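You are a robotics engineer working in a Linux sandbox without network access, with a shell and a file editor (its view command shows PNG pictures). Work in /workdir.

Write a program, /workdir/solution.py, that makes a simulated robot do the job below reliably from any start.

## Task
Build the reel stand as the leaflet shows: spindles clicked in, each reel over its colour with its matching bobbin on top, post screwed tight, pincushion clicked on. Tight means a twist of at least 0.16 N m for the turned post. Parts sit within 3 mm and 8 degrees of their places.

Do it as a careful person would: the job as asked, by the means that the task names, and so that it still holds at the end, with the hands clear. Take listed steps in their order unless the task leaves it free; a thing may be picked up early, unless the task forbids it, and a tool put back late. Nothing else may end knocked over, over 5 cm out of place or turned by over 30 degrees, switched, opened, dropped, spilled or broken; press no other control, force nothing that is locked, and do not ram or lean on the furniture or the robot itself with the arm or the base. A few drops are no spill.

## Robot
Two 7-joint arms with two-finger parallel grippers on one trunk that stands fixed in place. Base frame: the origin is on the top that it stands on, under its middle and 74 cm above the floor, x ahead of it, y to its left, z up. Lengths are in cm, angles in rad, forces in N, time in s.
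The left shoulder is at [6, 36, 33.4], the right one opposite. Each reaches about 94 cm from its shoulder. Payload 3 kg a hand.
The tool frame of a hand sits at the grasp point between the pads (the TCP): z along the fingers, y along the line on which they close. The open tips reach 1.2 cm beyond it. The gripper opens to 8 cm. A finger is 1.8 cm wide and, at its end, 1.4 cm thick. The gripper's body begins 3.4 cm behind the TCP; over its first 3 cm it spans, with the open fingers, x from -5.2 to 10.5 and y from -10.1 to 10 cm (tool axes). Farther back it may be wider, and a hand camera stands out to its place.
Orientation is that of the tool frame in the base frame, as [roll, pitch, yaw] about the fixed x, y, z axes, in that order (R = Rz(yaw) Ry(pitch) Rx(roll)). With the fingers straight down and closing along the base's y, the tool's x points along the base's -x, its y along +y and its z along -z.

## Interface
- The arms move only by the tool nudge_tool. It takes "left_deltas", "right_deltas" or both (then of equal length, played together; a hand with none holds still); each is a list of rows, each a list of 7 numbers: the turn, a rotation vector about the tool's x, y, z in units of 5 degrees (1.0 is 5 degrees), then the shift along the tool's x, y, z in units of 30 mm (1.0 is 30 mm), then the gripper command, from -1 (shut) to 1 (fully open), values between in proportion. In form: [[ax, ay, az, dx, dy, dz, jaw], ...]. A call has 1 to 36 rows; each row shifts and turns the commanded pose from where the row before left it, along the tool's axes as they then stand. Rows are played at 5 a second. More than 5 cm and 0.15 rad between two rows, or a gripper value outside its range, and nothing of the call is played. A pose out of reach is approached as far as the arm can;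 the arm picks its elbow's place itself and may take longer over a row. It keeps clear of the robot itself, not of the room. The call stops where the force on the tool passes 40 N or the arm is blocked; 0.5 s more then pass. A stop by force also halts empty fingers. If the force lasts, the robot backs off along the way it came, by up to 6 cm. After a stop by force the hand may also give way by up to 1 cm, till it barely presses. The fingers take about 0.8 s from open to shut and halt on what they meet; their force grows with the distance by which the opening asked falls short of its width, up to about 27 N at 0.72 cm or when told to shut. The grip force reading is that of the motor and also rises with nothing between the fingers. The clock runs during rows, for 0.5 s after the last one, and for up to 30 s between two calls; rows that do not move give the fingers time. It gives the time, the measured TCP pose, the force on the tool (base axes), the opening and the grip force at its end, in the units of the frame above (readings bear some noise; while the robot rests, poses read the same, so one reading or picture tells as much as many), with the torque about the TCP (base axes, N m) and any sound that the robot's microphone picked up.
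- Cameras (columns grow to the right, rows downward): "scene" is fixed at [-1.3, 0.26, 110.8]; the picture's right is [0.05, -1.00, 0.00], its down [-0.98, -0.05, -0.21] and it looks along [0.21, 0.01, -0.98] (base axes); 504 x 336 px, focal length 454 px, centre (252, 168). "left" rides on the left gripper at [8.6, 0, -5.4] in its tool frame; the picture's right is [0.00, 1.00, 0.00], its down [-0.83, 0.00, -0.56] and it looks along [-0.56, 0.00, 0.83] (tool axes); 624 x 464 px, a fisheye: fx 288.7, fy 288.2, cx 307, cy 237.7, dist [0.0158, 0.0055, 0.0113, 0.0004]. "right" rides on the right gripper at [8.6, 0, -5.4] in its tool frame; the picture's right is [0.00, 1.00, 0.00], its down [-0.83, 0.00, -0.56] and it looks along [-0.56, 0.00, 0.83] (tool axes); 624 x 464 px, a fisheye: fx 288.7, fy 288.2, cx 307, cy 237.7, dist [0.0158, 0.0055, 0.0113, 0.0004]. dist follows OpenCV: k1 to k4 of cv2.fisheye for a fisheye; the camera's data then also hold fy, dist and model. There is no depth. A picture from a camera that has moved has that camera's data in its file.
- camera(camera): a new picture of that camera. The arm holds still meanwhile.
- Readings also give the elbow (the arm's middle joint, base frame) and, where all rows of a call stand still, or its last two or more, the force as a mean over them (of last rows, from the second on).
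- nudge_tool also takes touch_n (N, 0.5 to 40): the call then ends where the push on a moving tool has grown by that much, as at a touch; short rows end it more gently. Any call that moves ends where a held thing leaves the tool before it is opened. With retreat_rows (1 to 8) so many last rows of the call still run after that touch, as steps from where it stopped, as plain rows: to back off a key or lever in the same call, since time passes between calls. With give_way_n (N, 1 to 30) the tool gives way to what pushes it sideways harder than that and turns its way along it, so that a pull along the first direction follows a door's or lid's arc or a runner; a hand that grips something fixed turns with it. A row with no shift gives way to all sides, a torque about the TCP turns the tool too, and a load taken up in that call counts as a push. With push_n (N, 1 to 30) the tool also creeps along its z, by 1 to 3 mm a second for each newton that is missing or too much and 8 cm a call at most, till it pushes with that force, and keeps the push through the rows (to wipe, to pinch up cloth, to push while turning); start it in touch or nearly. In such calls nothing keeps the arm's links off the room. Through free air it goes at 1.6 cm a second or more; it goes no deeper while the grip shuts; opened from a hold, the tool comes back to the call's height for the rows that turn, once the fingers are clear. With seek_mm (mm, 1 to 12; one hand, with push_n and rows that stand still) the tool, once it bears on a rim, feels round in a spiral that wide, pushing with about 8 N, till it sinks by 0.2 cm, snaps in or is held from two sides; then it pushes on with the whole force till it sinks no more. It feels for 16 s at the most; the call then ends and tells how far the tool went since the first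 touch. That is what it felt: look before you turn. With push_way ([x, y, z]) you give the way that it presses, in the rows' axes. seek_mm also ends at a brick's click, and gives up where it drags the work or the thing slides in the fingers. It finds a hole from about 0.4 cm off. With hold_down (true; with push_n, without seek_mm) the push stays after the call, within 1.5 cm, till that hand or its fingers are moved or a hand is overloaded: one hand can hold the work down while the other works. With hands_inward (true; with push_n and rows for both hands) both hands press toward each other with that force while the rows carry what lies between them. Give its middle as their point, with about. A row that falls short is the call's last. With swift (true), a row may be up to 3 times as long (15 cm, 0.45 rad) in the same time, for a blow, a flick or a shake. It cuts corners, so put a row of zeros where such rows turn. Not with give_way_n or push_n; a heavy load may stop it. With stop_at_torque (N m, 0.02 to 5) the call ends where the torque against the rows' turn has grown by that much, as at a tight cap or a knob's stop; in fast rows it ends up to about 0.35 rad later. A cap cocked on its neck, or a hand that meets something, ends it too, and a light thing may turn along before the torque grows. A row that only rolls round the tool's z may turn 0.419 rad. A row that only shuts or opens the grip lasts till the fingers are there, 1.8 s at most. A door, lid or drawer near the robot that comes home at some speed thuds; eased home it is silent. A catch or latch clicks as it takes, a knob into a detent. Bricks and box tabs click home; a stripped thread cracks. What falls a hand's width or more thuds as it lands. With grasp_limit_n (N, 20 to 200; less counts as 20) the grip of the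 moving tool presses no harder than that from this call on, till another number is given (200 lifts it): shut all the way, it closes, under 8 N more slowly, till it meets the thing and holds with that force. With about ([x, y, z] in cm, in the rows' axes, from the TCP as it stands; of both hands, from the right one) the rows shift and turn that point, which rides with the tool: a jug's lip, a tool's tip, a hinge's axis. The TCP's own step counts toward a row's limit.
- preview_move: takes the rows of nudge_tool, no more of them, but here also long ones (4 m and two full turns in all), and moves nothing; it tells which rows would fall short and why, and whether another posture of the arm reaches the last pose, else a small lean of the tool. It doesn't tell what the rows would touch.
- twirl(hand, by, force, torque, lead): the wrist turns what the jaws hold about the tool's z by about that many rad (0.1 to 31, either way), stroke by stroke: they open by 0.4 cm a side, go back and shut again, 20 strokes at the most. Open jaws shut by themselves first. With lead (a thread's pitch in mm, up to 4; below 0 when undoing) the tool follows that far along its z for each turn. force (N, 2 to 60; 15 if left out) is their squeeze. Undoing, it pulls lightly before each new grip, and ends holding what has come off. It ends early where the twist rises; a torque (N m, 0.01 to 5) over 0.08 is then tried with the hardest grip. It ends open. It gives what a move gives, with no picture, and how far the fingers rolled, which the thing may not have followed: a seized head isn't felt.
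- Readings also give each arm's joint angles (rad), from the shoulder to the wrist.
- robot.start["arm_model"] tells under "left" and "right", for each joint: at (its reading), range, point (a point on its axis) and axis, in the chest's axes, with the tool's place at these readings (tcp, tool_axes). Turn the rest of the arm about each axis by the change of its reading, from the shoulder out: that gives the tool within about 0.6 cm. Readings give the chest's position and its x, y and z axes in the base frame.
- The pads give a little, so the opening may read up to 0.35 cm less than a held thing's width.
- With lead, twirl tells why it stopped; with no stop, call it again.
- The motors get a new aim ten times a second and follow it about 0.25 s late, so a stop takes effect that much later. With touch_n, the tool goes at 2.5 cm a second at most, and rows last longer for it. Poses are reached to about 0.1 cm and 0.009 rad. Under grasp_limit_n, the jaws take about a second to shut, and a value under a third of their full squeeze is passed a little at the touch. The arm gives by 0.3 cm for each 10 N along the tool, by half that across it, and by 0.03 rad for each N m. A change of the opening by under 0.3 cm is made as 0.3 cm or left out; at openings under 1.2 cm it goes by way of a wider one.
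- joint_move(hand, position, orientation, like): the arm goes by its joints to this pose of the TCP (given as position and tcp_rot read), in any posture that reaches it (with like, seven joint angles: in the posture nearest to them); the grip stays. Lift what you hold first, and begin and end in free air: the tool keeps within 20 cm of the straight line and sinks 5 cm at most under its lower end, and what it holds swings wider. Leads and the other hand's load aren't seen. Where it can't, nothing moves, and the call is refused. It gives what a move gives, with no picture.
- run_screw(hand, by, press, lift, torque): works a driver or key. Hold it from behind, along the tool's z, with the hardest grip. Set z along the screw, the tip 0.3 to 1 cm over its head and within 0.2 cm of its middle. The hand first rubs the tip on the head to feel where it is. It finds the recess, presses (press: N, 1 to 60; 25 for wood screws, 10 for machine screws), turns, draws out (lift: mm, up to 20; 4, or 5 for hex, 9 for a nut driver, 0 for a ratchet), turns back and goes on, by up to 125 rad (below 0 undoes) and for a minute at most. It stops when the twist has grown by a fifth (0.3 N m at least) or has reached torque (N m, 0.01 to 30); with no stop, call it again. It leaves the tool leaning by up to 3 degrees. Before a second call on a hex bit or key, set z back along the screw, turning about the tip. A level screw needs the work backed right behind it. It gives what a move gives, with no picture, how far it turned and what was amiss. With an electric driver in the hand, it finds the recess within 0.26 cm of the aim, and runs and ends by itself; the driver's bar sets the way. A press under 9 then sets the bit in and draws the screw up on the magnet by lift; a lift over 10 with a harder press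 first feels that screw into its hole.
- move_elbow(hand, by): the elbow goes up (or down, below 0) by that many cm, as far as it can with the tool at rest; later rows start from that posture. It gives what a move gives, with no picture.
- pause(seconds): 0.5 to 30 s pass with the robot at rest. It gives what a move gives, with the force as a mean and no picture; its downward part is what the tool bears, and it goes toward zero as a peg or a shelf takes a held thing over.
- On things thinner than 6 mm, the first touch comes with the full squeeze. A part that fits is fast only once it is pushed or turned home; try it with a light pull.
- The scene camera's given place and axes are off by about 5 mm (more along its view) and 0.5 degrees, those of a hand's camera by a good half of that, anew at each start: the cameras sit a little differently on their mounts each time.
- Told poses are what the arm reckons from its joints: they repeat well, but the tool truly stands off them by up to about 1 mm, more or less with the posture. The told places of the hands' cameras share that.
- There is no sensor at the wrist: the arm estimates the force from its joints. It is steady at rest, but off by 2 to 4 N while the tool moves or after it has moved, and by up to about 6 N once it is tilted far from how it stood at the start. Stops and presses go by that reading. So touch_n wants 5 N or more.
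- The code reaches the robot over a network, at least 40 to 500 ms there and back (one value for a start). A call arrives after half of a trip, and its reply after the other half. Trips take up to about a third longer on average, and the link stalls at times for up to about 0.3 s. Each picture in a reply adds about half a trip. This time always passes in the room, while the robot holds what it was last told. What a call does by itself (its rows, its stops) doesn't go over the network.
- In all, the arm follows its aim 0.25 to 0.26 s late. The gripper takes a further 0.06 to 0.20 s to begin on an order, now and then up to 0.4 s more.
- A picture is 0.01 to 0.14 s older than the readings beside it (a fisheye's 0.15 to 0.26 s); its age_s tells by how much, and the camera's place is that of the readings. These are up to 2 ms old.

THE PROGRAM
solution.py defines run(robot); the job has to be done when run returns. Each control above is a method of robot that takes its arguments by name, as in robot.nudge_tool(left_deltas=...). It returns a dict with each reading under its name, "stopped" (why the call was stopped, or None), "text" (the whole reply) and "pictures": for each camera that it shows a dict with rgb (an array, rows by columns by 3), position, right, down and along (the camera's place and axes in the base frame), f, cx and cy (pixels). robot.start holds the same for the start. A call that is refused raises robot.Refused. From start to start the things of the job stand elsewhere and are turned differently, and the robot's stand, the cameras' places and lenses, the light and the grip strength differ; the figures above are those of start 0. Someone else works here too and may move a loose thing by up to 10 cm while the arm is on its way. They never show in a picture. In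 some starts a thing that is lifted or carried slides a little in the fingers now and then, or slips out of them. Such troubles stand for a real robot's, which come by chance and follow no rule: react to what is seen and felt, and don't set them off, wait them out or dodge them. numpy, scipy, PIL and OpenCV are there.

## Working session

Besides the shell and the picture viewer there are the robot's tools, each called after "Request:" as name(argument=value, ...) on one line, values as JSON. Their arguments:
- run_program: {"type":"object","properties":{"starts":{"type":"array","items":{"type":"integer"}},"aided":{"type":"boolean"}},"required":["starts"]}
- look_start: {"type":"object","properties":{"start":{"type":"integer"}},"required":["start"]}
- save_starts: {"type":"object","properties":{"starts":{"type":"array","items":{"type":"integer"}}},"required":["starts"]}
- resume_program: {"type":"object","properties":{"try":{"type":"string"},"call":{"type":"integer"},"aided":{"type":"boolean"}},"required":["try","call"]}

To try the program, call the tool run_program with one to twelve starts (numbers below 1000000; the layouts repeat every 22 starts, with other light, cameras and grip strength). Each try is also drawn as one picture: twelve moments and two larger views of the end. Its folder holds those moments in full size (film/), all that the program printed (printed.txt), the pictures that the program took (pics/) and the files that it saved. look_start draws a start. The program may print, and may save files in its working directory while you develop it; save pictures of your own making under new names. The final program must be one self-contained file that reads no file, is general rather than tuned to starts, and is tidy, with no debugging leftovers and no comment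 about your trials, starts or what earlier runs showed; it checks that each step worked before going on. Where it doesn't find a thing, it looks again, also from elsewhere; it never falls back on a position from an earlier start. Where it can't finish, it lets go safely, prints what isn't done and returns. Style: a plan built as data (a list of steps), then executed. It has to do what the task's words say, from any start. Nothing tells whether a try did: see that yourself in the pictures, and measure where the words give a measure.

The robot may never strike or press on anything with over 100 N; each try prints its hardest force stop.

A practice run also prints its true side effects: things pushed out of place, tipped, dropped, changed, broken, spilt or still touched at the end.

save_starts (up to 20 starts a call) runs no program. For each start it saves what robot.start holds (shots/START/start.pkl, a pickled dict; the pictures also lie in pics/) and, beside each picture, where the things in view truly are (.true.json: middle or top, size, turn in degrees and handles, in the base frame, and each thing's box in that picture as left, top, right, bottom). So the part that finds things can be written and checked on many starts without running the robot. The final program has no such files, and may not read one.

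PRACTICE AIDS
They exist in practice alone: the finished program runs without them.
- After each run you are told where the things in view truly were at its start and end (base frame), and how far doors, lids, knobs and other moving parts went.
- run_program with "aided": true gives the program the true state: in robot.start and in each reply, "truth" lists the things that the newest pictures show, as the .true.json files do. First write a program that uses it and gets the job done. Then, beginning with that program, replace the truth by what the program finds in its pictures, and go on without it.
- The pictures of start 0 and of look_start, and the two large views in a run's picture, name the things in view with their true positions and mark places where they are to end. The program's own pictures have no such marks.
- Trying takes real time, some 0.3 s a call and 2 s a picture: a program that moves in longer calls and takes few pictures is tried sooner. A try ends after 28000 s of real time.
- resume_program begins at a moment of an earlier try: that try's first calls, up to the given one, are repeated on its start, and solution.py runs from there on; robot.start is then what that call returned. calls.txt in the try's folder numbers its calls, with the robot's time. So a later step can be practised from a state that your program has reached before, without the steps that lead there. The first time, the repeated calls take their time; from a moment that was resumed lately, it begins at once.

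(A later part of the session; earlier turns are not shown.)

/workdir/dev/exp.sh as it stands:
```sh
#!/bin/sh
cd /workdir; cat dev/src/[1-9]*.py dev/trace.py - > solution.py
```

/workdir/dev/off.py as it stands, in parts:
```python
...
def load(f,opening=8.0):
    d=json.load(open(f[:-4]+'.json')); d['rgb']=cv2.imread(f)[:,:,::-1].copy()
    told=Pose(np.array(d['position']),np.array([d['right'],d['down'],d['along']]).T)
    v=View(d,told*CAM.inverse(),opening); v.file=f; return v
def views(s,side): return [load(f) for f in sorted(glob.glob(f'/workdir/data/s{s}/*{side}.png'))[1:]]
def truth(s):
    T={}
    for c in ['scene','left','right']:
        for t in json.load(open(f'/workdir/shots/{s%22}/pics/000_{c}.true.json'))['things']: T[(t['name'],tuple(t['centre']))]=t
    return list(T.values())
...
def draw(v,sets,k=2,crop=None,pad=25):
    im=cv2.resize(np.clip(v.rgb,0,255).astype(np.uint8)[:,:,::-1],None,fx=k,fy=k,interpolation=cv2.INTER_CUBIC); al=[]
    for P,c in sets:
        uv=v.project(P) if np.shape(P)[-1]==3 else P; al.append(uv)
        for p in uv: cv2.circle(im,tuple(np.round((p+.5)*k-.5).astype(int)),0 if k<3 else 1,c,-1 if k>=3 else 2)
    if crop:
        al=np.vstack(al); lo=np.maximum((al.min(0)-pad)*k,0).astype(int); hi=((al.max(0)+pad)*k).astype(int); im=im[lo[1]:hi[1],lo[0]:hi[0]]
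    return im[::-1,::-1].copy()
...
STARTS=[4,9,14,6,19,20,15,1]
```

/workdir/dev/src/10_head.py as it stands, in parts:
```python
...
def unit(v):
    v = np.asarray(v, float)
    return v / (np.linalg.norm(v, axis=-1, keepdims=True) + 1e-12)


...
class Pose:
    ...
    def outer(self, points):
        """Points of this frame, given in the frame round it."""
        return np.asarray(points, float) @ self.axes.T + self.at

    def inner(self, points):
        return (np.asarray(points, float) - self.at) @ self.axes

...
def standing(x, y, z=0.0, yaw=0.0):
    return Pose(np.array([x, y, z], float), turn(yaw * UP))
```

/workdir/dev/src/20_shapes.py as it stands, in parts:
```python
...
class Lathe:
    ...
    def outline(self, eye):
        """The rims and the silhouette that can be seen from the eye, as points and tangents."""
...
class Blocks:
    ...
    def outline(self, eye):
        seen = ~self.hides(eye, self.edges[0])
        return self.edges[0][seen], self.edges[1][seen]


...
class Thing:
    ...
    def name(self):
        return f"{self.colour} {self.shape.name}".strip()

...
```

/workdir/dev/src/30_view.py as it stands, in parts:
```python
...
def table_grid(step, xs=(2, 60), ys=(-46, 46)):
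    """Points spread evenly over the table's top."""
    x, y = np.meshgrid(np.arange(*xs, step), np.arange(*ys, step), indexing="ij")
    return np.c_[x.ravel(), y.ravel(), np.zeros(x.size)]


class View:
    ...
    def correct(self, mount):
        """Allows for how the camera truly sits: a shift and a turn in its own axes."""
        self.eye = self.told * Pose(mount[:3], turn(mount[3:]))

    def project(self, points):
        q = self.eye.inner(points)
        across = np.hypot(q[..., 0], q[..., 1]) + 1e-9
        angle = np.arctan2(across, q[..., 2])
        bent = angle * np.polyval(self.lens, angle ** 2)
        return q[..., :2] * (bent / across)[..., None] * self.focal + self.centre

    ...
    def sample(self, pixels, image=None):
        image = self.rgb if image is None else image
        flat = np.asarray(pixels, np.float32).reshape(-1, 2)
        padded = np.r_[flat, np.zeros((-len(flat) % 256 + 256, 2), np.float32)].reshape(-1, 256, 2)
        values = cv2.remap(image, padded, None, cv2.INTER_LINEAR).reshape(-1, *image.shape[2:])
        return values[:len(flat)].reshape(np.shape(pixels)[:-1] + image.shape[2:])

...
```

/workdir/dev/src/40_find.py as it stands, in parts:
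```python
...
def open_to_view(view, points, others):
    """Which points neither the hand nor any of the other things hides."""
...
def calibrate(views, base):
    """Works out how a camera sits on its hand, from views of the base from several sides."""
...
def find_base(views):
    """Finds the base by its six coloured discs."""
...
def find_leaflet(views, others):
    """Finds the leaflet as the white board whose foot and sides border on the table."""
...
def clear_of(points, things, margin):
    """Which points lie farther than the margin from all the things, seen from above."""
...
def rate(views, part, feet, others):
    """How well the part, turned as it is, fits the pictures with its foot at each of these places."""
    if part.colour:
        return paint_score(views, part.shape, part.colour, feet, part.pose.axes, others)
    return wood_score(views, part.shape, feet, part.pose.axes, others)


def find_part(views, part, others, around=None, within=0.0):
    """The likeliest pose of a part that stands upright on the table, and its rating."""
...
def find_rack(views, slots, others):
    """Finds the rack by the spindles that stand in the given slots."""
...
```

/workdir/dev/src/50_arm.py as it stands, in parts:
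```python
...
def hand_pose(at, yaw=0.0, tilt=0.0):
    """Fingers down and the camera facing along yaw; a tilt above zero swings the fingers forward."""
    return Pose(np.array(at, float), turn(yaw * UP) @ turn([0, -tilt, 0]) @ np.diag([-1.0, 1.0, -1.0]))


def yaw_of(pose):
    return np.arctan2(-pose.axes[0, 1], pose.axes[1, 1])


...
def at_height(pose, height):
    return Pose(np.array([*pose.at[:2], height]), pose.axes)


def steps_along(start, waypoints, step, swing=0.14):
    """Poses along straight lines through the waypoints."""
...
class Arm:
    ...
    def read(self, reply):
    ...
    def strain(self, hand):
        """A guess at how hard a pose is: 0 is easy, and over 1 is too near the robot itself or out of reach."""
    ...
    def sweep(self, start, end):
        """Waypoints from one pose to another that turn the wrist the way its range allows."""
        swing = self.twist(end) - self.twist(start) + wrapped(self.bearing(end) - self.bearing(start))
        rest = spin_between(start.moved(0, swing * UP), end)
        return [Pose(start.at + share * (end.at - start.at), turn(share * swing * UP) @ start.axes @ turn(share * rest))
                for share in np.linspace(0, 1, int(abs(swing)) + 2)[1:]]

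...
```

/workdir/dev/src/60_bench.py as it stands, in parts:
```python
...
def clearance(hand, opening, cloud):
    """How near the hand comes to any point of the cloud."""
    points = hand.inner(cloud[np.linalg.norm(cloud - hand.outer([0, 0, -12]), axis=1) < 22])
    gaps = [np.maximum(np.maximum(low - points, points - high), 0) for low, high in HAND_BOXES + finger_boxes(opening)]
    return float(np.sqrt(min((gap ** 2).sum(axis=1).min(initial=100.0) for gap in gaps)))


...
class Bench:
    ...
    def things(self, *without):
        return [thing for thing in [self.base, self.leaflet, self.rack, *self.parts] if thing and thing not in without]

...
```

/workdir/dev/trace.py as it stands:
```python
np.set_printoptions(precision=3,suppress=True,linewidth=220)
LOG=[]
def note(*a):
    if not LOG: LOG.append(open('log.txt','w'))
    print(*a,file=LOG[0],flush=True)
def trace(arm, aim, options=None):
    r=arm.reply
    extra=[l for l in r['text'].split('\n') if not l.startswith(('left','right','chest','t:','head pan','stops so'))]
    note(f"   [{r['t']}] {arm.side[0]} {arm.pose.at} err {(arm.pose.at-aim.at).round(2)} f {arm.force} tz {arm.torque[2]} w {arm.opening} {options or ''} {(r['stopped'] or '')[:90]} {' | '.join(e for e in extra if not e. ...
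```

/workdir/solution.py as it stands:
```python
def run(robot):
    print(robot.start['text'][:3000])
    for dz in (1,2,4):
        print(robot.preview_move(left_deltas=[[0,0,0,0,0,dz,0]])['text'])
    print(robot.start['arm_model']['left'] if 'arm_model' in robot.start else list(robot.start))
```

```bash
cd /workdir && dev/exp.sh <<'EOF'


def run(robot):
    print(robot.start['text'][:1000])
    print({k:v for k,v in robot.start.items() if k not in ('text','arm_model','pictures','truth')})
    r=robot.pause(seconds=0.5)
    robot.start.update(r)
    arm=Arm(robot,'left'); arm.asked=3.8
    print(arm.pose.at, yaw_of(arm.pose))
    R=Rotation.from_euler('xyz',[-3.141, 0.307, -0.265]).as_matrix()
    goal=Pose(np.array([23.43,-35.45,3.8]),R)
    print(yaw_of(goal), arm.strain(goal))
    start=at_height(arm.pose,max(15.7,arm.pose.at[2])); end=at_height(goal,15.7)
    path=[start]+arm.sweep(start,end)+[goal,at_height(goal,1.6)]
    for st,sw in ((20,1.0),(8,0.4),(4,0.14)):
        rows=arm.rows(steps_along(arm.pose,path,st,sw))
        print(len(rows),robot.preview_move(left_deltas=rows[:36])['text'])
EOF
```

```text
(no output)
```

Request:
resume_program(try="022_start3", call=372, aided=true)

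```text
start 3: the program ran to its end; ended at 606 s after 4 calls; force stops 0; side effects: none; picture: runs/024_start3/film.png
truly, at the start (base frame, cm): stepped base middle [26.2, -0.4, 2.4], turned -70.0 degrees; red reel middle [33.9, 24.4, 2.3], turned 159.0 degrees; red bobbin middle [23.5, -35.3, 0.6], turned -164.0 degrees; yellow reel middle [20.2, 21.2, 2.3], turned 174.0 degrees; yellow bobbin middle [23.5, -30.8, 0.6], turned -179.0 degrees; green reel middle [19.8, 30.5, 2.3], turned 147.0 degrees; green bobbin middle [21.3, -20.9, 0.6], turned -154.0 degrees; blue reel middle [34.8, 32.4, 2.3], turned 169.0 degrees; blue bobbin middle [25.8, -18.2, 0.6], turned 160.0 degrees; purple reel middle [40.4, 13.3, 2.3], turned 161.0 degrees; purple bobbin middle [14.5, -23.9, 0.6], turned 169.0 degrees; pink reel middle [26.6, 23.0, 2.3], turned -178.0 degrees; pink bobbin middle [25.8, -25.0, 0.6], turned 151.0 degrees; spindle middle [37.2, -21.8, 5.4], turned 169.0 degrees; spindle middle [36.4, -26.0, 5.4], turned 169.0 degrees; spindle middle [35.6, -30.1, 5.4], turned 169.0 degrees
truly, at the end (base frame, cm): stepped base middle [26.1, -0.3, 2.4], turned -70.0 degrees; red reel middle [25.4, 10.2, 8.3], turned 156.0 degrees; red bobbin middle [23.5, -35.3, 0.6], turned -164.0 degrees; yellow reel middle [27.5, 4.6, 8.3], turned 141.0 degrees; yellow bobbin middle [27.5, 4.6, 11.1], turned -121.0 degrees; green reel middle [29.5, -1.0, 8.3], turned 77.0 degrees; green bobbin middle [29.5, -1.0, 11.1], turned -134.0 degrees; blue reel middle [34.8, 32.4, 2.3], turned 169.0 degrees; blue bobbin middle [25.8, -18.2, 0.6], turned 160.0 degrees; purple reel middle [40.4, 13.3, 2.3], turned 161.0 degrees; purple bobbin middle [14.5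, -23.9, 0.6], turned 169.0 degrees; pink reel middle [26.6, 23.0, 2.3], turned -178.0 degrees; pink bobbin middle [25.8, -25.0, 0.6], turned 151.0 degrees; spindle middle [23.9, -3.0, 5.8], turned -155.0 degrees; spindle middle [21.8, 2.6, 5.8], turned -156.0 degrees; spindle middle [19.8, 8.3, 5.8], turned -158.0 degrees
every row is in reach
{'stopped': None, 't': 602.2, 'left_position': [27.45, 4.63, 15.1], 'left_tcp_rot': [3.138, 0.003, 1.386], 'left_contact_force': [0.9, -0.3, -0.1], 'left_wrist_torque': [0.02, 0.03, -0.11], 'left_gripper_width': 3.17, 'left_grip_force': 0.0, 'left_joint angles': [0.044, -0.234, 1.007, 2.777, 0.405, 0.522, -1.072], 'left_elbow': [2.61, 29.21, 65.21], 'right_position': [40.03, -51.88, 42.1], 'right_tcp_rot': [-3.14, 0.0, -3.138], 'right_contact_force': [1.2, 0.4, -0.4], 'right_wrist_torque': [-0.08, 0.06, 0.03], 'right_gripper_width': 4.16, 'right_grip_force': 0.0, 'right_joint angles': [-0.642, -0.593, 0.166, 2.403, 0.094, 1.325, -0.529], 'right_elbow': [-1.89, -28.4, 64.19], 'chest position': [-0.0, -0.0, 33.39], 'chest axes': [[1.0, 0.0, 0.0], [0.0, 1.0, 0.0], [0.0, 0.0, 1.0]], 'every row is in reach': ''}
[27.45  4.63 15.1 ] -1.7555818755988204
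2.876413553497513 0.881474292058199
7 left hand would fall short: row 5 (row 5: the arm would meet the other arm; short by 3.1 cm and 0.122 rad; another posture of the arm reaches the last pose)
10 left hand would fall short: row 7 (row 7: the arm would meet the other arm; short by 3.1 cm and 0.122 rad; another posture of the arm reaches the last pose)
17 left hand would fall short: row 13 (row 13: the arm would meet the other arm; short by 3.0 cm and 0.122 rad; another posture of the arm reaches the last pose)
```

```bash
cd /workdir && cp -r dev/src dev/src_v1 && python3 - <<'EOF'
import json
for s in range(22):
    T={}
    for c in ['scene','left','right']:
        for t in json.load(open(f'shots/{s}/pics/000_{c}.true.json'))['things']: T[t['name']]=t
    b=T['stepped base']
    print(s,b['centre'],b['yaw'],[ (k,T[k]['centre'][:2]) for k in ('turned post','pincushion','spindle holder','leaflet') if k in T])
EOF
cat > tmp/setup_test.py <<'EOF'
exec(open('/workdir/dev/off.py').read())
def survey_of(s):
    if s in STARTS: return views(s,'left'),views(s,'right')
    return [[load(f) for f in sorted(glob.glob(f'/workdir/data/r022/s{s}/pics/*{side}.png'))[1:8]] for side in ('left','right')]
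for s in STARTS+[0,2,3]:
    L,R=survey_of(s); survey=[]
    t0=time.time()
    for V in (L,R):
        base=find_base(V[:2]); m,miss=calibrate(V,base); survey+=V[:2]
    base=find_base(survey); leaf=find_leaflet(survey,[base]); things=[base,leaf]; T={t['name']:t for t in truth(s)}
    out=[]
    for shape, colours in ((CUSHION, ["red"]), (REEL, SOCKETS), (BOBBIN, SOCKETS), (POST, [""])):
        for colour in colours:
            part = Thing(shape, Pose(np.zeros(3)), colour)
            part.pose, rating = find_part(survey, part, things)
            q=fit(survey, [part], things, reaches=(4, 2)); things.append(part)
            n={'post':'turned post','red pincushion':'pincushion'}.get(part.name,part.name)
            e=np.linalg.norm(part.pose.at[:2]-T[n]['centre'][:2]) if n in T else -1
            _,r2=find_part(survey,part,things)
            out.append(f"{colour[:2]}{shape.name[0]} {rating:.2f}/{q:.2f}/{r2:.2f}"+(f" ERR{e:.1f}" if e>0.3 else ''))
    rack,rr=find_rack(survey,RACK_SLOTS,things)
    print(s,len(L),len(R),f'{time.time()-t0:.1f}s rack {rr:.2f} |',' | '.join(out))
EOF
python3 tmp/setup_test.py
```

```text
0 [26.5, -1.9, 2.4] -114.0 []
1 [22.0, -3.3, 2.4] -92.0 []
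2 [30.7, -0.6, 2.4] -77.0 []
3 [26.2, -0.4, 2.4] -70.0 []
4 [33.9, 0.1, 2.4] -97.0 []
5 [32.4, 0.6, 2.4] -106.0 []
6 [22.2, -0.6, 2.4] -64.0 []
7 [30.2, 1.0, 2.4] -106.0 []
8 [26.9, -0.6, 2.4] -94.0 []
9 [33.4, -0.2, 2.4] -87.0 []
10 [34.5, -0.2, 2.4] -73.0 []
11 [27.9, -0.3, 2.4] -97.0 []
12 [26.8, 0.3, 2.4] -105.0 []
13 [26.8, 0.2, 2.4] -90.0 []
14 [29.8, 0.8, 2.4] -92.0 []
15 [30.8, -1.9, 2.4] -109.0 []
16 [30.6, -0.1, 2.4] -91.0 []
17 [31.9, -1.8, 2.4] -96.0 []
18 [35.9, 0.1, 2.4] -104.0 []
19 [25.1, 0.5, 2.4] -97.0 []
20 [28.7, -1.6, 2.4] -109.0 []
21 [24.6, -0.5, 2.4] -91.0 []
4 8 10 13.6s rack 0.44 | rep 0.67/0.86/0.34 | rer 0.70/0.71/0.34 | yer 0.74/0.74/0.31 | grr 0.70/0.67/0.31 | blr 0.62/0.65/0.30 | pur 0.62/0.74/0.26 | pir 0.66/0.75/0.32 | reb 0.74/0.86/0.22 | yeb 0.78/0.84/0.06 | grb 0.81/0.87/0.08 | blb 0.69/0.82/0.06 | pub 0.70/0.86/0.10 | pib 0.84/0.91/0.26 | p 0.71/0.83/0.49
9 8 10 13.1s rack 0.53 | rep 0.72/0.82/0.35 | rer 0.71/0.70/0.25 | yer 0.69/0.77/0.29 | grr 0.68/0.69/0.33 | blr 0.64/0.62/0.34 | pur 0.57/0.69/0.26 | pir 0.77/0.74/0.27 | reb 0.69/0.75/0.15 | yeb 0.75/0.88/0.06 | grb 0.79/0.95/0.14 | blb 0.68/0.79/0.06 | pub 0.66/0.89/0.10 | pib 0.75/0.86/0.21 | p 0.61/0.75/0.49
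14 8 10 13.0s rack 0.41 | rep 0.69/0.81/0.39 | rer 0.69/0.76/0.27 | yer 0.71/0.86/0.37 | grr 0.73/0.82/0.32 | blr 0.70/0.82/0.24 | pur 0.68/0.85/0.31 | pir 0.74/0.80/0.30 | reb 0.72/0.97/0.11 | yeb 0.84/0.94/0.09 | grb 0.83/0.95/0.08 | blb 0.75/0.95/0.04 | pub 0.73/0.97/0.09 | pib 0.79/0.88/0.28 | p 0.51/0.31/0.50
6 8 10 11.8s rack 0.55 | rep 0.70/0.74/0.35 | rer 0.70/0.75/0.37 | yer 0.76/0.86/0.31 | grr 0.73/0.78/0.34 | blr 0.70/0.78/0.31 | pur 0.65/0.79/0.36 | pir 0.72/0.76/0.31 | reb 0.80/0.77/0.15 | yeb 0.76/0.74/0.07 | grb 0.83/0.85/0.24 | blb 0.72/0.81/0.08 | pub 0.79/0.79/0.10 | pib 0.79/0.81/0.21 | p 0.52/0.75/0.41
19 8 10 12.7s rack 0.40 | rep 0.69/0.82/0.34 | rer 0.69/0.77/0.32 | yer 0.74/0.83/0.31 | grr 0.72/0.78/0.31 | blr 0.62/0.73/0.27 | pur 0.61/0.84/0.29 | pir 0.78/0.78/0.32 | reb 0.75/0.78/0.13 | yeb 0.77/0.83/0.10 | grb 0.80/0.87/0.07 | blb 0.71/0.81/0.02 | pub 0.70/0.82/0.09 | pib 0.79/0.82/0.26 | p 0.60/0.71/0.40
20 8 10 13.4s rack 0.25 | rep 0.68/0.70/0.39 | rer 0.72/0.69/0.30 | yer 0.75/0.67/0.30 | grr 0.72/0.64/0.36 | blr 0.67/0.63/0.32 | pur 0.69/0.69/0.33 | pir 0.71/0.60/0.33 | reb 0.77/0.97/0.12 | yeb 0.78/0.88/0.04 | grb 0.83/0.89/0.31 | blb 0.80/0.97/0.09 | pub 0.79/0.96/0.10 | pib 0.87/0.93/0.27 | p 0.45/0.40/0.38
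15 8 10 13.1s rack 0.47 | rep 0.68/0.68/0.32 | rer 0.67/0.83/0.37 | yer 0.69/0.79/0.42 | grr 0.69/0.72/0.33 | blr 0.64/0.71/0.30 | pur 0.64/0.72/0.34 | pir 0.74/0.77/0.32 | reb 0.77/0.71/0.13 | yeb 0.82/0.75/0.04 | grb 0.83/0.74/0.14 | blb 0.74/0.69/0.21 | pub 0.72/0.71/0.07 | pib 0.82/0.73/0.25 | p 0.60/0.71/0.44
1 8 10 12.6s rack 0.58 | rep 0.70/0.83/0.32 | rer 0.66/0.62/0.35 | yer 0.73/0.72/0.32 | grr 0.66/0.71/0.34 | blr 0.59/0.65/0.27 | pur 0.63/0.65/0.29 | pir 0.70/0.68/0.31 | reb 0.78/0.90/0.14 | yeb 0.79/0.90/0.05 | grb 0.83/0.94/0.08 | blb 0.73/0.85/0.07 | pub 0.77/0.93/0.09 | pib 0.78/0.72/0.21 | p 0.55/0.38/0.49
0 7 7 13.9s rack 0.48 | rep 0.69/0.90/0.40 | rer 0.72/0.75/0.34 | yer 0.73/0.89/0.37 | grr 0.71/0.83/0.29 | blr 0.68/0.84/0.33 | pur 0.66/0.79/0.31 | pir 0.75/0.82/0.29 | reb 0.78/0.97/0.13 | yeb 0.81/0.94/0.03 | grb 0.75/0.97/0.06 | blb 0.76/0.99/0.08 | pub 0.73/0.97/0.12 | pib 0.77/0.88/0.19 | p 0.66/0.86/0.54
2 7 7 13.7s rack 0.54 | rep 0.74/0.80/0.32 | rer 0.68/0.84/0.32 | yer 0.65/0.86/0.36 | grr 0.69/0.83/0.31 | blr 0.62/0.81/0.30 | pur 0.64/0.84/0.32 | pir 0.76/0.84/0.33 | reb 0.78/0.98/0.17 | yeb 0.82/0.86/0.04 | grb 0.81/0.94/0.23 | blb 0.72/0.93/0.07 | pub 0.74/0.93/0.10 | pib 0.83/0.89/0.24 | p 0.53/0.84/0.49
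3 7 7 13.9s rack 0.49 | rep 0.68/0.71/0.37 | rer 0.71/0.63/0.31 | yer 0.64/0.71/0.34 | grr 0.70/0.71/0.33 | blr 0.64/0.65/0.26 | pur 0.62/0.64/0.34 | pir 0.73/0.67/0.32 | reb 0.76/0.86/0.16 | yeb 0.80/0.88/0.13 | grb 0.80/0.85/0.05 | blb 0.72/0.81/0.01 | pub 0.78/0.87/0.10 | pib 0.83/0.80/0.20 | p 0.54/0.67/0.44
```

```bash
cd /workdir && cat > tmp/prep.py <<'EOF'
# caches calibrated surveys
exec(open('/workdir/dev/off.py').read())
def survey_of(s):
    if s in STARTS: return views(s,'left'),views(s,'right')
    return [[load(f) for f in sorted(glob.glob(f'/workdir/data/r022/s{s}/pics/*{side}.png'))[1:8]] for side in ('left','right')]
ALL=STARTS+[0,2,3]
def scene(s):
    f=f'/workdir/tmp/scene{s}.pkl'
    L,R=survey_of(s) if not os.path.exists(f) else (None,None)
    if L is not None:
        survey=[]; ms=[]
        for V in (L,R):
            base=find_base(V[:2]); m,miss=calibrate(V,base); survey+=V[:2]; ms+=[m,m]
        base=find_base(survey); leaf=find_leaflet(survey,[base]); things=[base,leaf]
        for shape, colours in ((CUSHION, ["red"]), (REEL, SOCKETS), (BOBBIN, SOCKETS)):
            for colour in colours:
                part = Thing(shape, Pose(np.zeros(3)), colour)
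                part.pose, rating = find_part(survey, part, things)[:2]
                fit(survey, [part], things, reaches=(4, 2)); things.append(part)
        pickle.dump(([v.file for v in survey],ms,[(t.shape.name,t.colour,t.pose.at,t.pose.axes) for t in things]),open(f,'wb'))
    files,ms,T=pickle.load(open(f,'rb'))
    survey=[load(x) for x in files]
    for v,m in zip(survey,ms): v.correct(m)
    S={x.name:x for x in (BASE,LEAFLET,CUSHION,REEL,BOBBIN)}
    return survey,[Thing(S[n],Pose(a,ax),c) for n,c,a,ax in T]
EOF
cat > tmp/post_test.py <<'EOF'
exec(open('/workdir/tmp/prep.py').read())
rows=[]
for s in ALL:
    survey,things=scene(s)
    feet=table_grid(0.25); feet=feet[clear_of(feet,things,1.0)]
    part=Thing(POST,Pose(np.zeros(3)))
    sc=rate(survey,part,feet,things); out=[]; ims=[]
    for k in range(6):
        i=np.argmax(sc); p=replace(part,pose=Pose(feet[i])); r=sc[i]; sc[np.linalg.norm(feet-feet[i],axis=1)<1.0]=-9
        q=fit(survey,[p],things,reaches=(6,4,2)); out.append(f"{p.pose.at[:2].round(1)} {r:.2f}/{q:.2f}")
        if k==0 and s in (14,20,1,4):
            for v in survey[:3]:
                P=p.pose.outer(POST.outline(p.pose.inner(v.eye.at))[0])
                im=draw(v,[(P,(0,0,255))],3,True,30)
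                ims.append(cv2.resize(im,(300,300)) if im.size else np.zeros((300,300,3),np.uint8))
    if ims: rows.append(np.hstack(ims))
    print(s,' | '.join(out))
cv2.imwrite('tmp/a.png',np.vstack([np.hstack(rows[:2]),np.hstack(rows[2:])]))
EOF
python3 tmp/post_test.py
```

```text
4 [39.5 19.5] 0.71/0.82 | [ 39.7 -25.2] 0.49/0.32 | [27.  -0.3] 0.47/0.29 | [39.5 19.5] 0.45/0.83 | [26.8 -1.4] 0.45/0.29 | [ 41.8 -28.5] 0.42/0.38
9 [39.7 20.9] 0.61/0.75 | [39.1 20.4] 0.51/0.41 | [26.2  4. ] 0.49/0.29 | [25.7  7.7] 0.48/0.28 | [26.2  2.9] 0.48/0.27 | [26.2  9.5] 0.48/0.29
14 [22.3 -2.7] 0.51/0.30 | [42.3 11.7] 0.50/0.76 | [22.4  0.1] 0.49/0.29 | [22.4 -1. ] 0.48/0.29 | [22.5  2.1] 0.48/0.29 | [22.5  1. ] 0.47/0.28
6 [33.7 17.6] 0.52/0.74 | [33.  16.9] 0.43/0.31 | [ 14.6 -34.1] 0.41/0.27 | [ 14.1 -38.3] 0.37/0.22 | [58.8 20.1] 0.37/0.28 | [14.8 17.5] 0.37/0.27
19 [40.2 14.3] 0.60/0.82 | [19.8 11. ] 0.41/0.28 | [19.9 12.8] 0.41/0.29 | [ 47.4 -30.4] 0.40/0.42 | [ 46.4 -27.5] 0.40/0.38 | [40.2 14.3] 0.40/0.82
20 [ 51.6 -24.8] 0.45/0.38 | [22.5  0.9] 0.38/0.29 | [25.6 10.7] 0.38/0.21 | [21.6 -0.3] 0.37/0.28 | [ 53.1 -24.7] 0.37/0.42 | [ 23.4 -44.9] 0.36/0.31
15 [42.9 17.1] 0.60/0.70 | [22.3 -4.5] 0.44/0.33 | [22.2 -5.9] 0.44/0.32 | [42.2 15.9] 0.42/0.40 | [42.9 17.1] 0.41/0.70 | [23.9 -1.2] 0.41/0.29
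1 [22.5 13.2] 0.55/0.39 | [22.3 11.7] 0.54/0.38 | [ 34.6 -26.9] 0.49/0.31 | [ 37.  -27.3] 0.47/0.41 | [ 14.7 -34. ] 0.43/0.24 | [ 14.5 -35.4] 0.42/0.20
0 [40.2 24.2] 0.66/0.87 | [40.  23.8] 0.63/0.40 | [ 39.2 -30.4] 0.54/0.42 | [ 42.1 -30.8] 0.50/0.35 | [19.5 -0.5] 0.48/0.28 | [ 35.1 -22.6] 0.47/0.46
2 [34.5 21.2] 0.53/0.84 | [ 40.6 -30.4] 0.49/0.35 | [24.2 -3. ] 0.46/0.31 | [ 39.4 -31.8] 0.46/0.33 | [24.6 -3.5] 0.44/0.28 | [ 14.6 -34.4] 0.44/0.22
3 [41.5 19.3] 0.54/0.68 | [ 34.9 -30.9] 0.44/0.31 | [41.  18.4] 0.40/0.36 | [ 39.8 -22.2] 0.38/0.40 | [ 41.8 -21.8] 0.37/0.32 | [ 33.6 -27.8] 0.36/0.33
```

View /workdir/tmp/a.png

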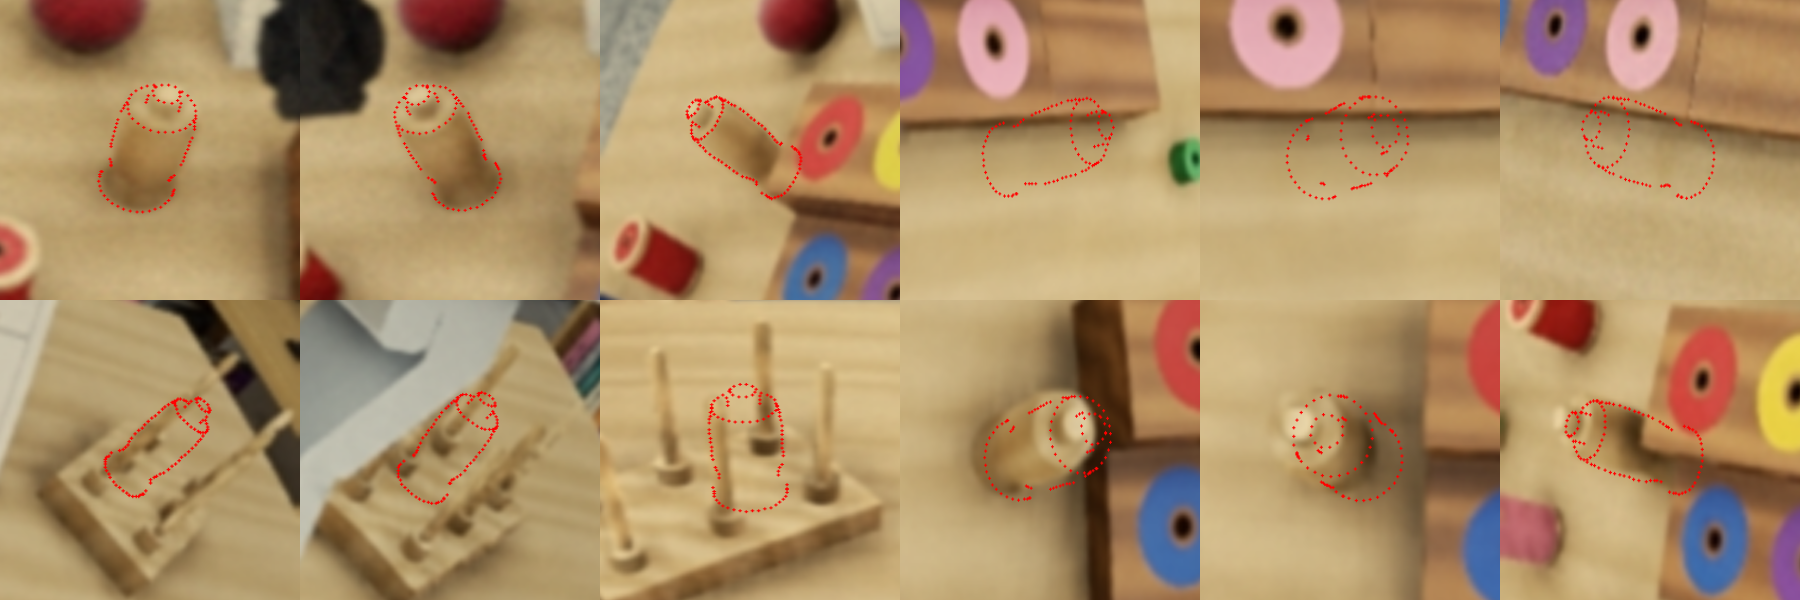

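```bash
cd /workdir && cat > tmp/edge.py <<'EOF'
def grain(view):
    if not hasattr(view,'_g'):
        dx, dy = (cv2.Sobel(view.rgb, cv2.CV_32F, *order, scale=0.25) for order in ((1, 0), (0, 1)))
        view._g = cv2.GaussianBlur(np.dstack([(dx * dx).sum(-1), (dx * dy).sum(-1), (dy * dy).sum(-1)]), (0, 0), BL)
    return view._g
BL=0.8; SAT=7
def edge_score(views, shape, feet, axes, others):
    """How well the part's outline lies on the pictures' edges for each place of its foot."""
    total, count = np.zeros(len(feet)), np.zeros(len(feet))
    cells = np.unique(feet // 5, axis=0, return_inverse=True)[1].ravel()
    for view in views:
        seen = open_to_view(view, feet + 0.6 * shape.height * axes[:, 2], others)
        for cell in np.unique(cells[seen]):
            near = seen & (cells == cell)
            pose = Pose(feet[near].mean(axis=0), axes)
            points, tangents = (part[::2] @ axes.T for part in shape.outline(pose.inner(view.eye.at)))
            u, v = unit(view.project(pose.at + points + 0.01 * tangents) - view.project(pose.at + points)).T
            xx, xy, yy = np.moveaxis(view.sample(view.project(feet[near, None] + points), grain(view)), -1, 0)
            along = xx * u * u + 2 * xy * u * v + yy * v * v
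            sharp = np.sqrt(np.abs(xx + yy - along)) - 2 * np.sqrt(np.abs(along))
            total[near] += np.clip(sharp / SAT, 0, 1).mean(axis=1)
            count[near] += 1
    return total / (count + 0.5)
EOF
cat > tmp/post_test.py <<'EOF'
exec(open('/workdir/tmp/prep.py').read()); exec(open('/workdir/tmp/edge.py').read())
for s in ALL:
    survey,things=scene(s)
    t0=time.time()
    feet=table_grid(0.3); feet=feet[clear_of(feet,things,1.0)]
    part=Thing(POST,Pose(np.zeros(3)))
    sc=edge_score(survey,POST,feet,np.eye(3),things); out=[]; t1=time.time()-t0
    for k in range(4):
        i=np.argmax(sc); p=replace(part,pose=Pose(feet[i])); r=sc[i]; sc[np.linalg.norm(feet-feet[i],axis=1)<1.0]=-9
        q=fit(survey,[p],things,reaches=(4,2)); out.append(f"{p.pose.at[:2].round(1)} {r:.2f}/{q:.2f}")
    wood_score=edge_score
    t0=time.time()
    rack,rr=find_rack(survey,RACK_SLOTS,things)
    T=[t for t in truth(s) if t['name']=='spindle']
    e=max(np.linalg.norm(rack.pose.outer(RACK_SLOTS)[:,:2]-t['centre'][:2],axis=1).min() for t in T) if T else -1
    print(s,f'{t1:.1f}s',' | '.join(out),f'rack {rr:.2f} err {e:.2f} {time.time()-t0:.1f}s')
EOF
python3 tmp/post_test.py
```

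```text
4 2.2s [39.5 19.5] 0.48/0.83 | [ 39.4 -30.9] 0.32/0.43 | [ 43.1 -32.1] 0.28/0.34 | [ 54.1 -45.1] 0.28/0.41 rack 0.35 err 0.15 2.2s
9 2.2s [39.7 20.9] 0.46/0.75 | [39.1 20.4] 0.28/0.41 | [ 42.2 -27. ] 0.27/0.40 | [ 34.7 -31.6] 0.27/0.38 rack 0.38 err 0.18 2.2s
14 2.2s [42.3 11.7] 0.37/0.78 | [ 42.5 -28.5] 0.29/0.34 | [22.4  3.8] 0.28/0.28 | [22.5  2.6] 0.28/0.29 rack 0.35 err 0.14 2.1s
6 2.0s [33.7 17.6] 0.50/0.73 | [ 52.7 -45. ] 0.28/0.45 | [21.8 32.6] 0.25/0.40 | [ 34.1 -19.8] 0.24/0.41 rack 0.33 err 0.11 1.9s
19 2.1s [40.2 14.3] 0.46/0.82 | [ 54.2 -45.1] 0.30/0.45 | [ 49.5 -45.4] 0.29/0.38 | [ 54.6 -45.6] 0.27/0.34 rack 0.33 err 0.10 2.3s
20 2.3s [43.3  7.6] 0.31/0.66 | [ 44.1 -19.8] 0.28/0.46 | [ 55.8 -26.2] 0.26/0.42 | [ 52.6 -26.8] 0.26/0.34 rack 0.32 err 0.19 2.3s
15 2.3s [42.9 17.1] 0.49/0.69 | [ 45.4 -33.1] 0.32/0.40 | [ 43.7 -24. ] 0.30/0.39 | [ 42.4 -21.9] 0.30/0.45 rack 0.37 err 0.16 2.4s
1 2.1s [22.7 14. ] 0.44/0.72 | [ 52.7 -46.2] 0.28/0.35 | [ 38.1 -24.6] 0.27/0.40 | [ 33.9 -25.1] 0.26/0.42 rack 0.36 err 0.23 2.1s
0 2.2s [40.2 24.2] 0.49/0.87 | [20.6 32.5] 0.31/0.41 | [ 35.8 -22.9] 0.30/0.43 | [ 40.6 -29. ] 0.29/0.40 rack 0.36 err 0.14 2.2s
2 2.0s [34.5 21.2] 0.48/0.84 | [ 42.7 -32.6] 0.28/0.38 | [22.3 33.5] 0.27/0.33 | [ 33.6 -23.4] 0.26/0.49 rack 0.37 err 0.24 2.2s
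3 2.1s [41.5 19.3] 0.43/0.67 | [ 37.2 -31. ] 0.29/0.40 | [ 43.  -27.9] 0.27/0.40 | [ 38.5 -27. ] 0.26/0.42 rack 0.36 err 0.18 2.2s
```

```bash
cd /workdir && cat > tmp/win.py <<'EOF'
exec(open('/workdir/dev/off.py').read())
base=Thing(BASE,standing(26.5,-1.9,0,np.radians(-114)))
T=[base]+[Thing(st.shape,base.pose*Pose(np.array(st.seat))) for st in PLAN[:18]]
cloud=np.vstack([t.pose.outer(t.shape.cloud) for t in T])
at=base.pose.outer(STUD)
print(at)
for h in (5.0,5.5,6.0):
    print(h,' '.join(f"{y:.1f}:{clearance(hand_pose(at+h*UP,y),3.9,cloud):.1f}" for y in np.arange(-0.4,2.8,0.1)))
EOF
python3 tmp/win.py
```

```text
[ 22.636 -10.579   2.4  ]
5.0 -0.4:0.0 -0.3:0.2 -0.2:0.2 -0.1:0.2 -0.0:0.2 0.1:0.2 0.2:0.2 0.3:0.7 0.4:1.2 0.5:1.5 0.6:1.7 0.7:1.8 0.8:1.8 0.9:1.8 1.0:1.6 1.1:1.4 1.2:1.2 1.3:0.8 1.4:0.6 1.5:0.8 1.6:1.2 1.7:1.5 1.8:0.9 1.9:0.2 2.0:0.0 2.1:0.0 2.2:0.0 2.3:0.0 2.4:0.0 2.5:0.0 2.6:0.0 2.7:0.0
5.5 -0.4:0.1 -0.3:0.7 -0.2:0.7 -0.1:0.7 -0.0:0.7 0.1:0.7 0.2:0.7 0.3:1.0 0.4:1.5 0.5:1.7 0.6:1.9 0.7:2.0 0.8:2.0 0.9:2.0 1.0:1.8 1.1:1.7 1.2:1.4 1.3:1.1 1.4:1.0 1.5:1.1 1.6:1.4 1.7:1.7 1.8:1.1 1.9:0.5 2.0:0.0 2.1:0.0 2.2:0.0 2.3:0.0 2.4:0.0 2.5:0.0 2.6:0.0 2.7:0.0
6.0 -0.4:0.2 -0.3:0.9 -0.2:1.2 -0.1:1.2 -0.0:1.2 0.1:1.2 0.2:1.2 0.3:1.4 0.4:1.8 0.5:2.0 0.6:2.2 0.7:2.3 0.8:2.3 0.9:2.2 1.0:2.1 1.1:2.0 1.2:1.8 1.3:1.5 1.4:1.3 1.5:1.4 1.6:1.8 1.7:1.9 1.8:1.3 1.9:0.6 2.0:0.1 2.1:0.0 2.2:0.0 2.3:0.0 2.4:0.0 2.5:0.0 2.6:0.0 2.7:0.1
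```

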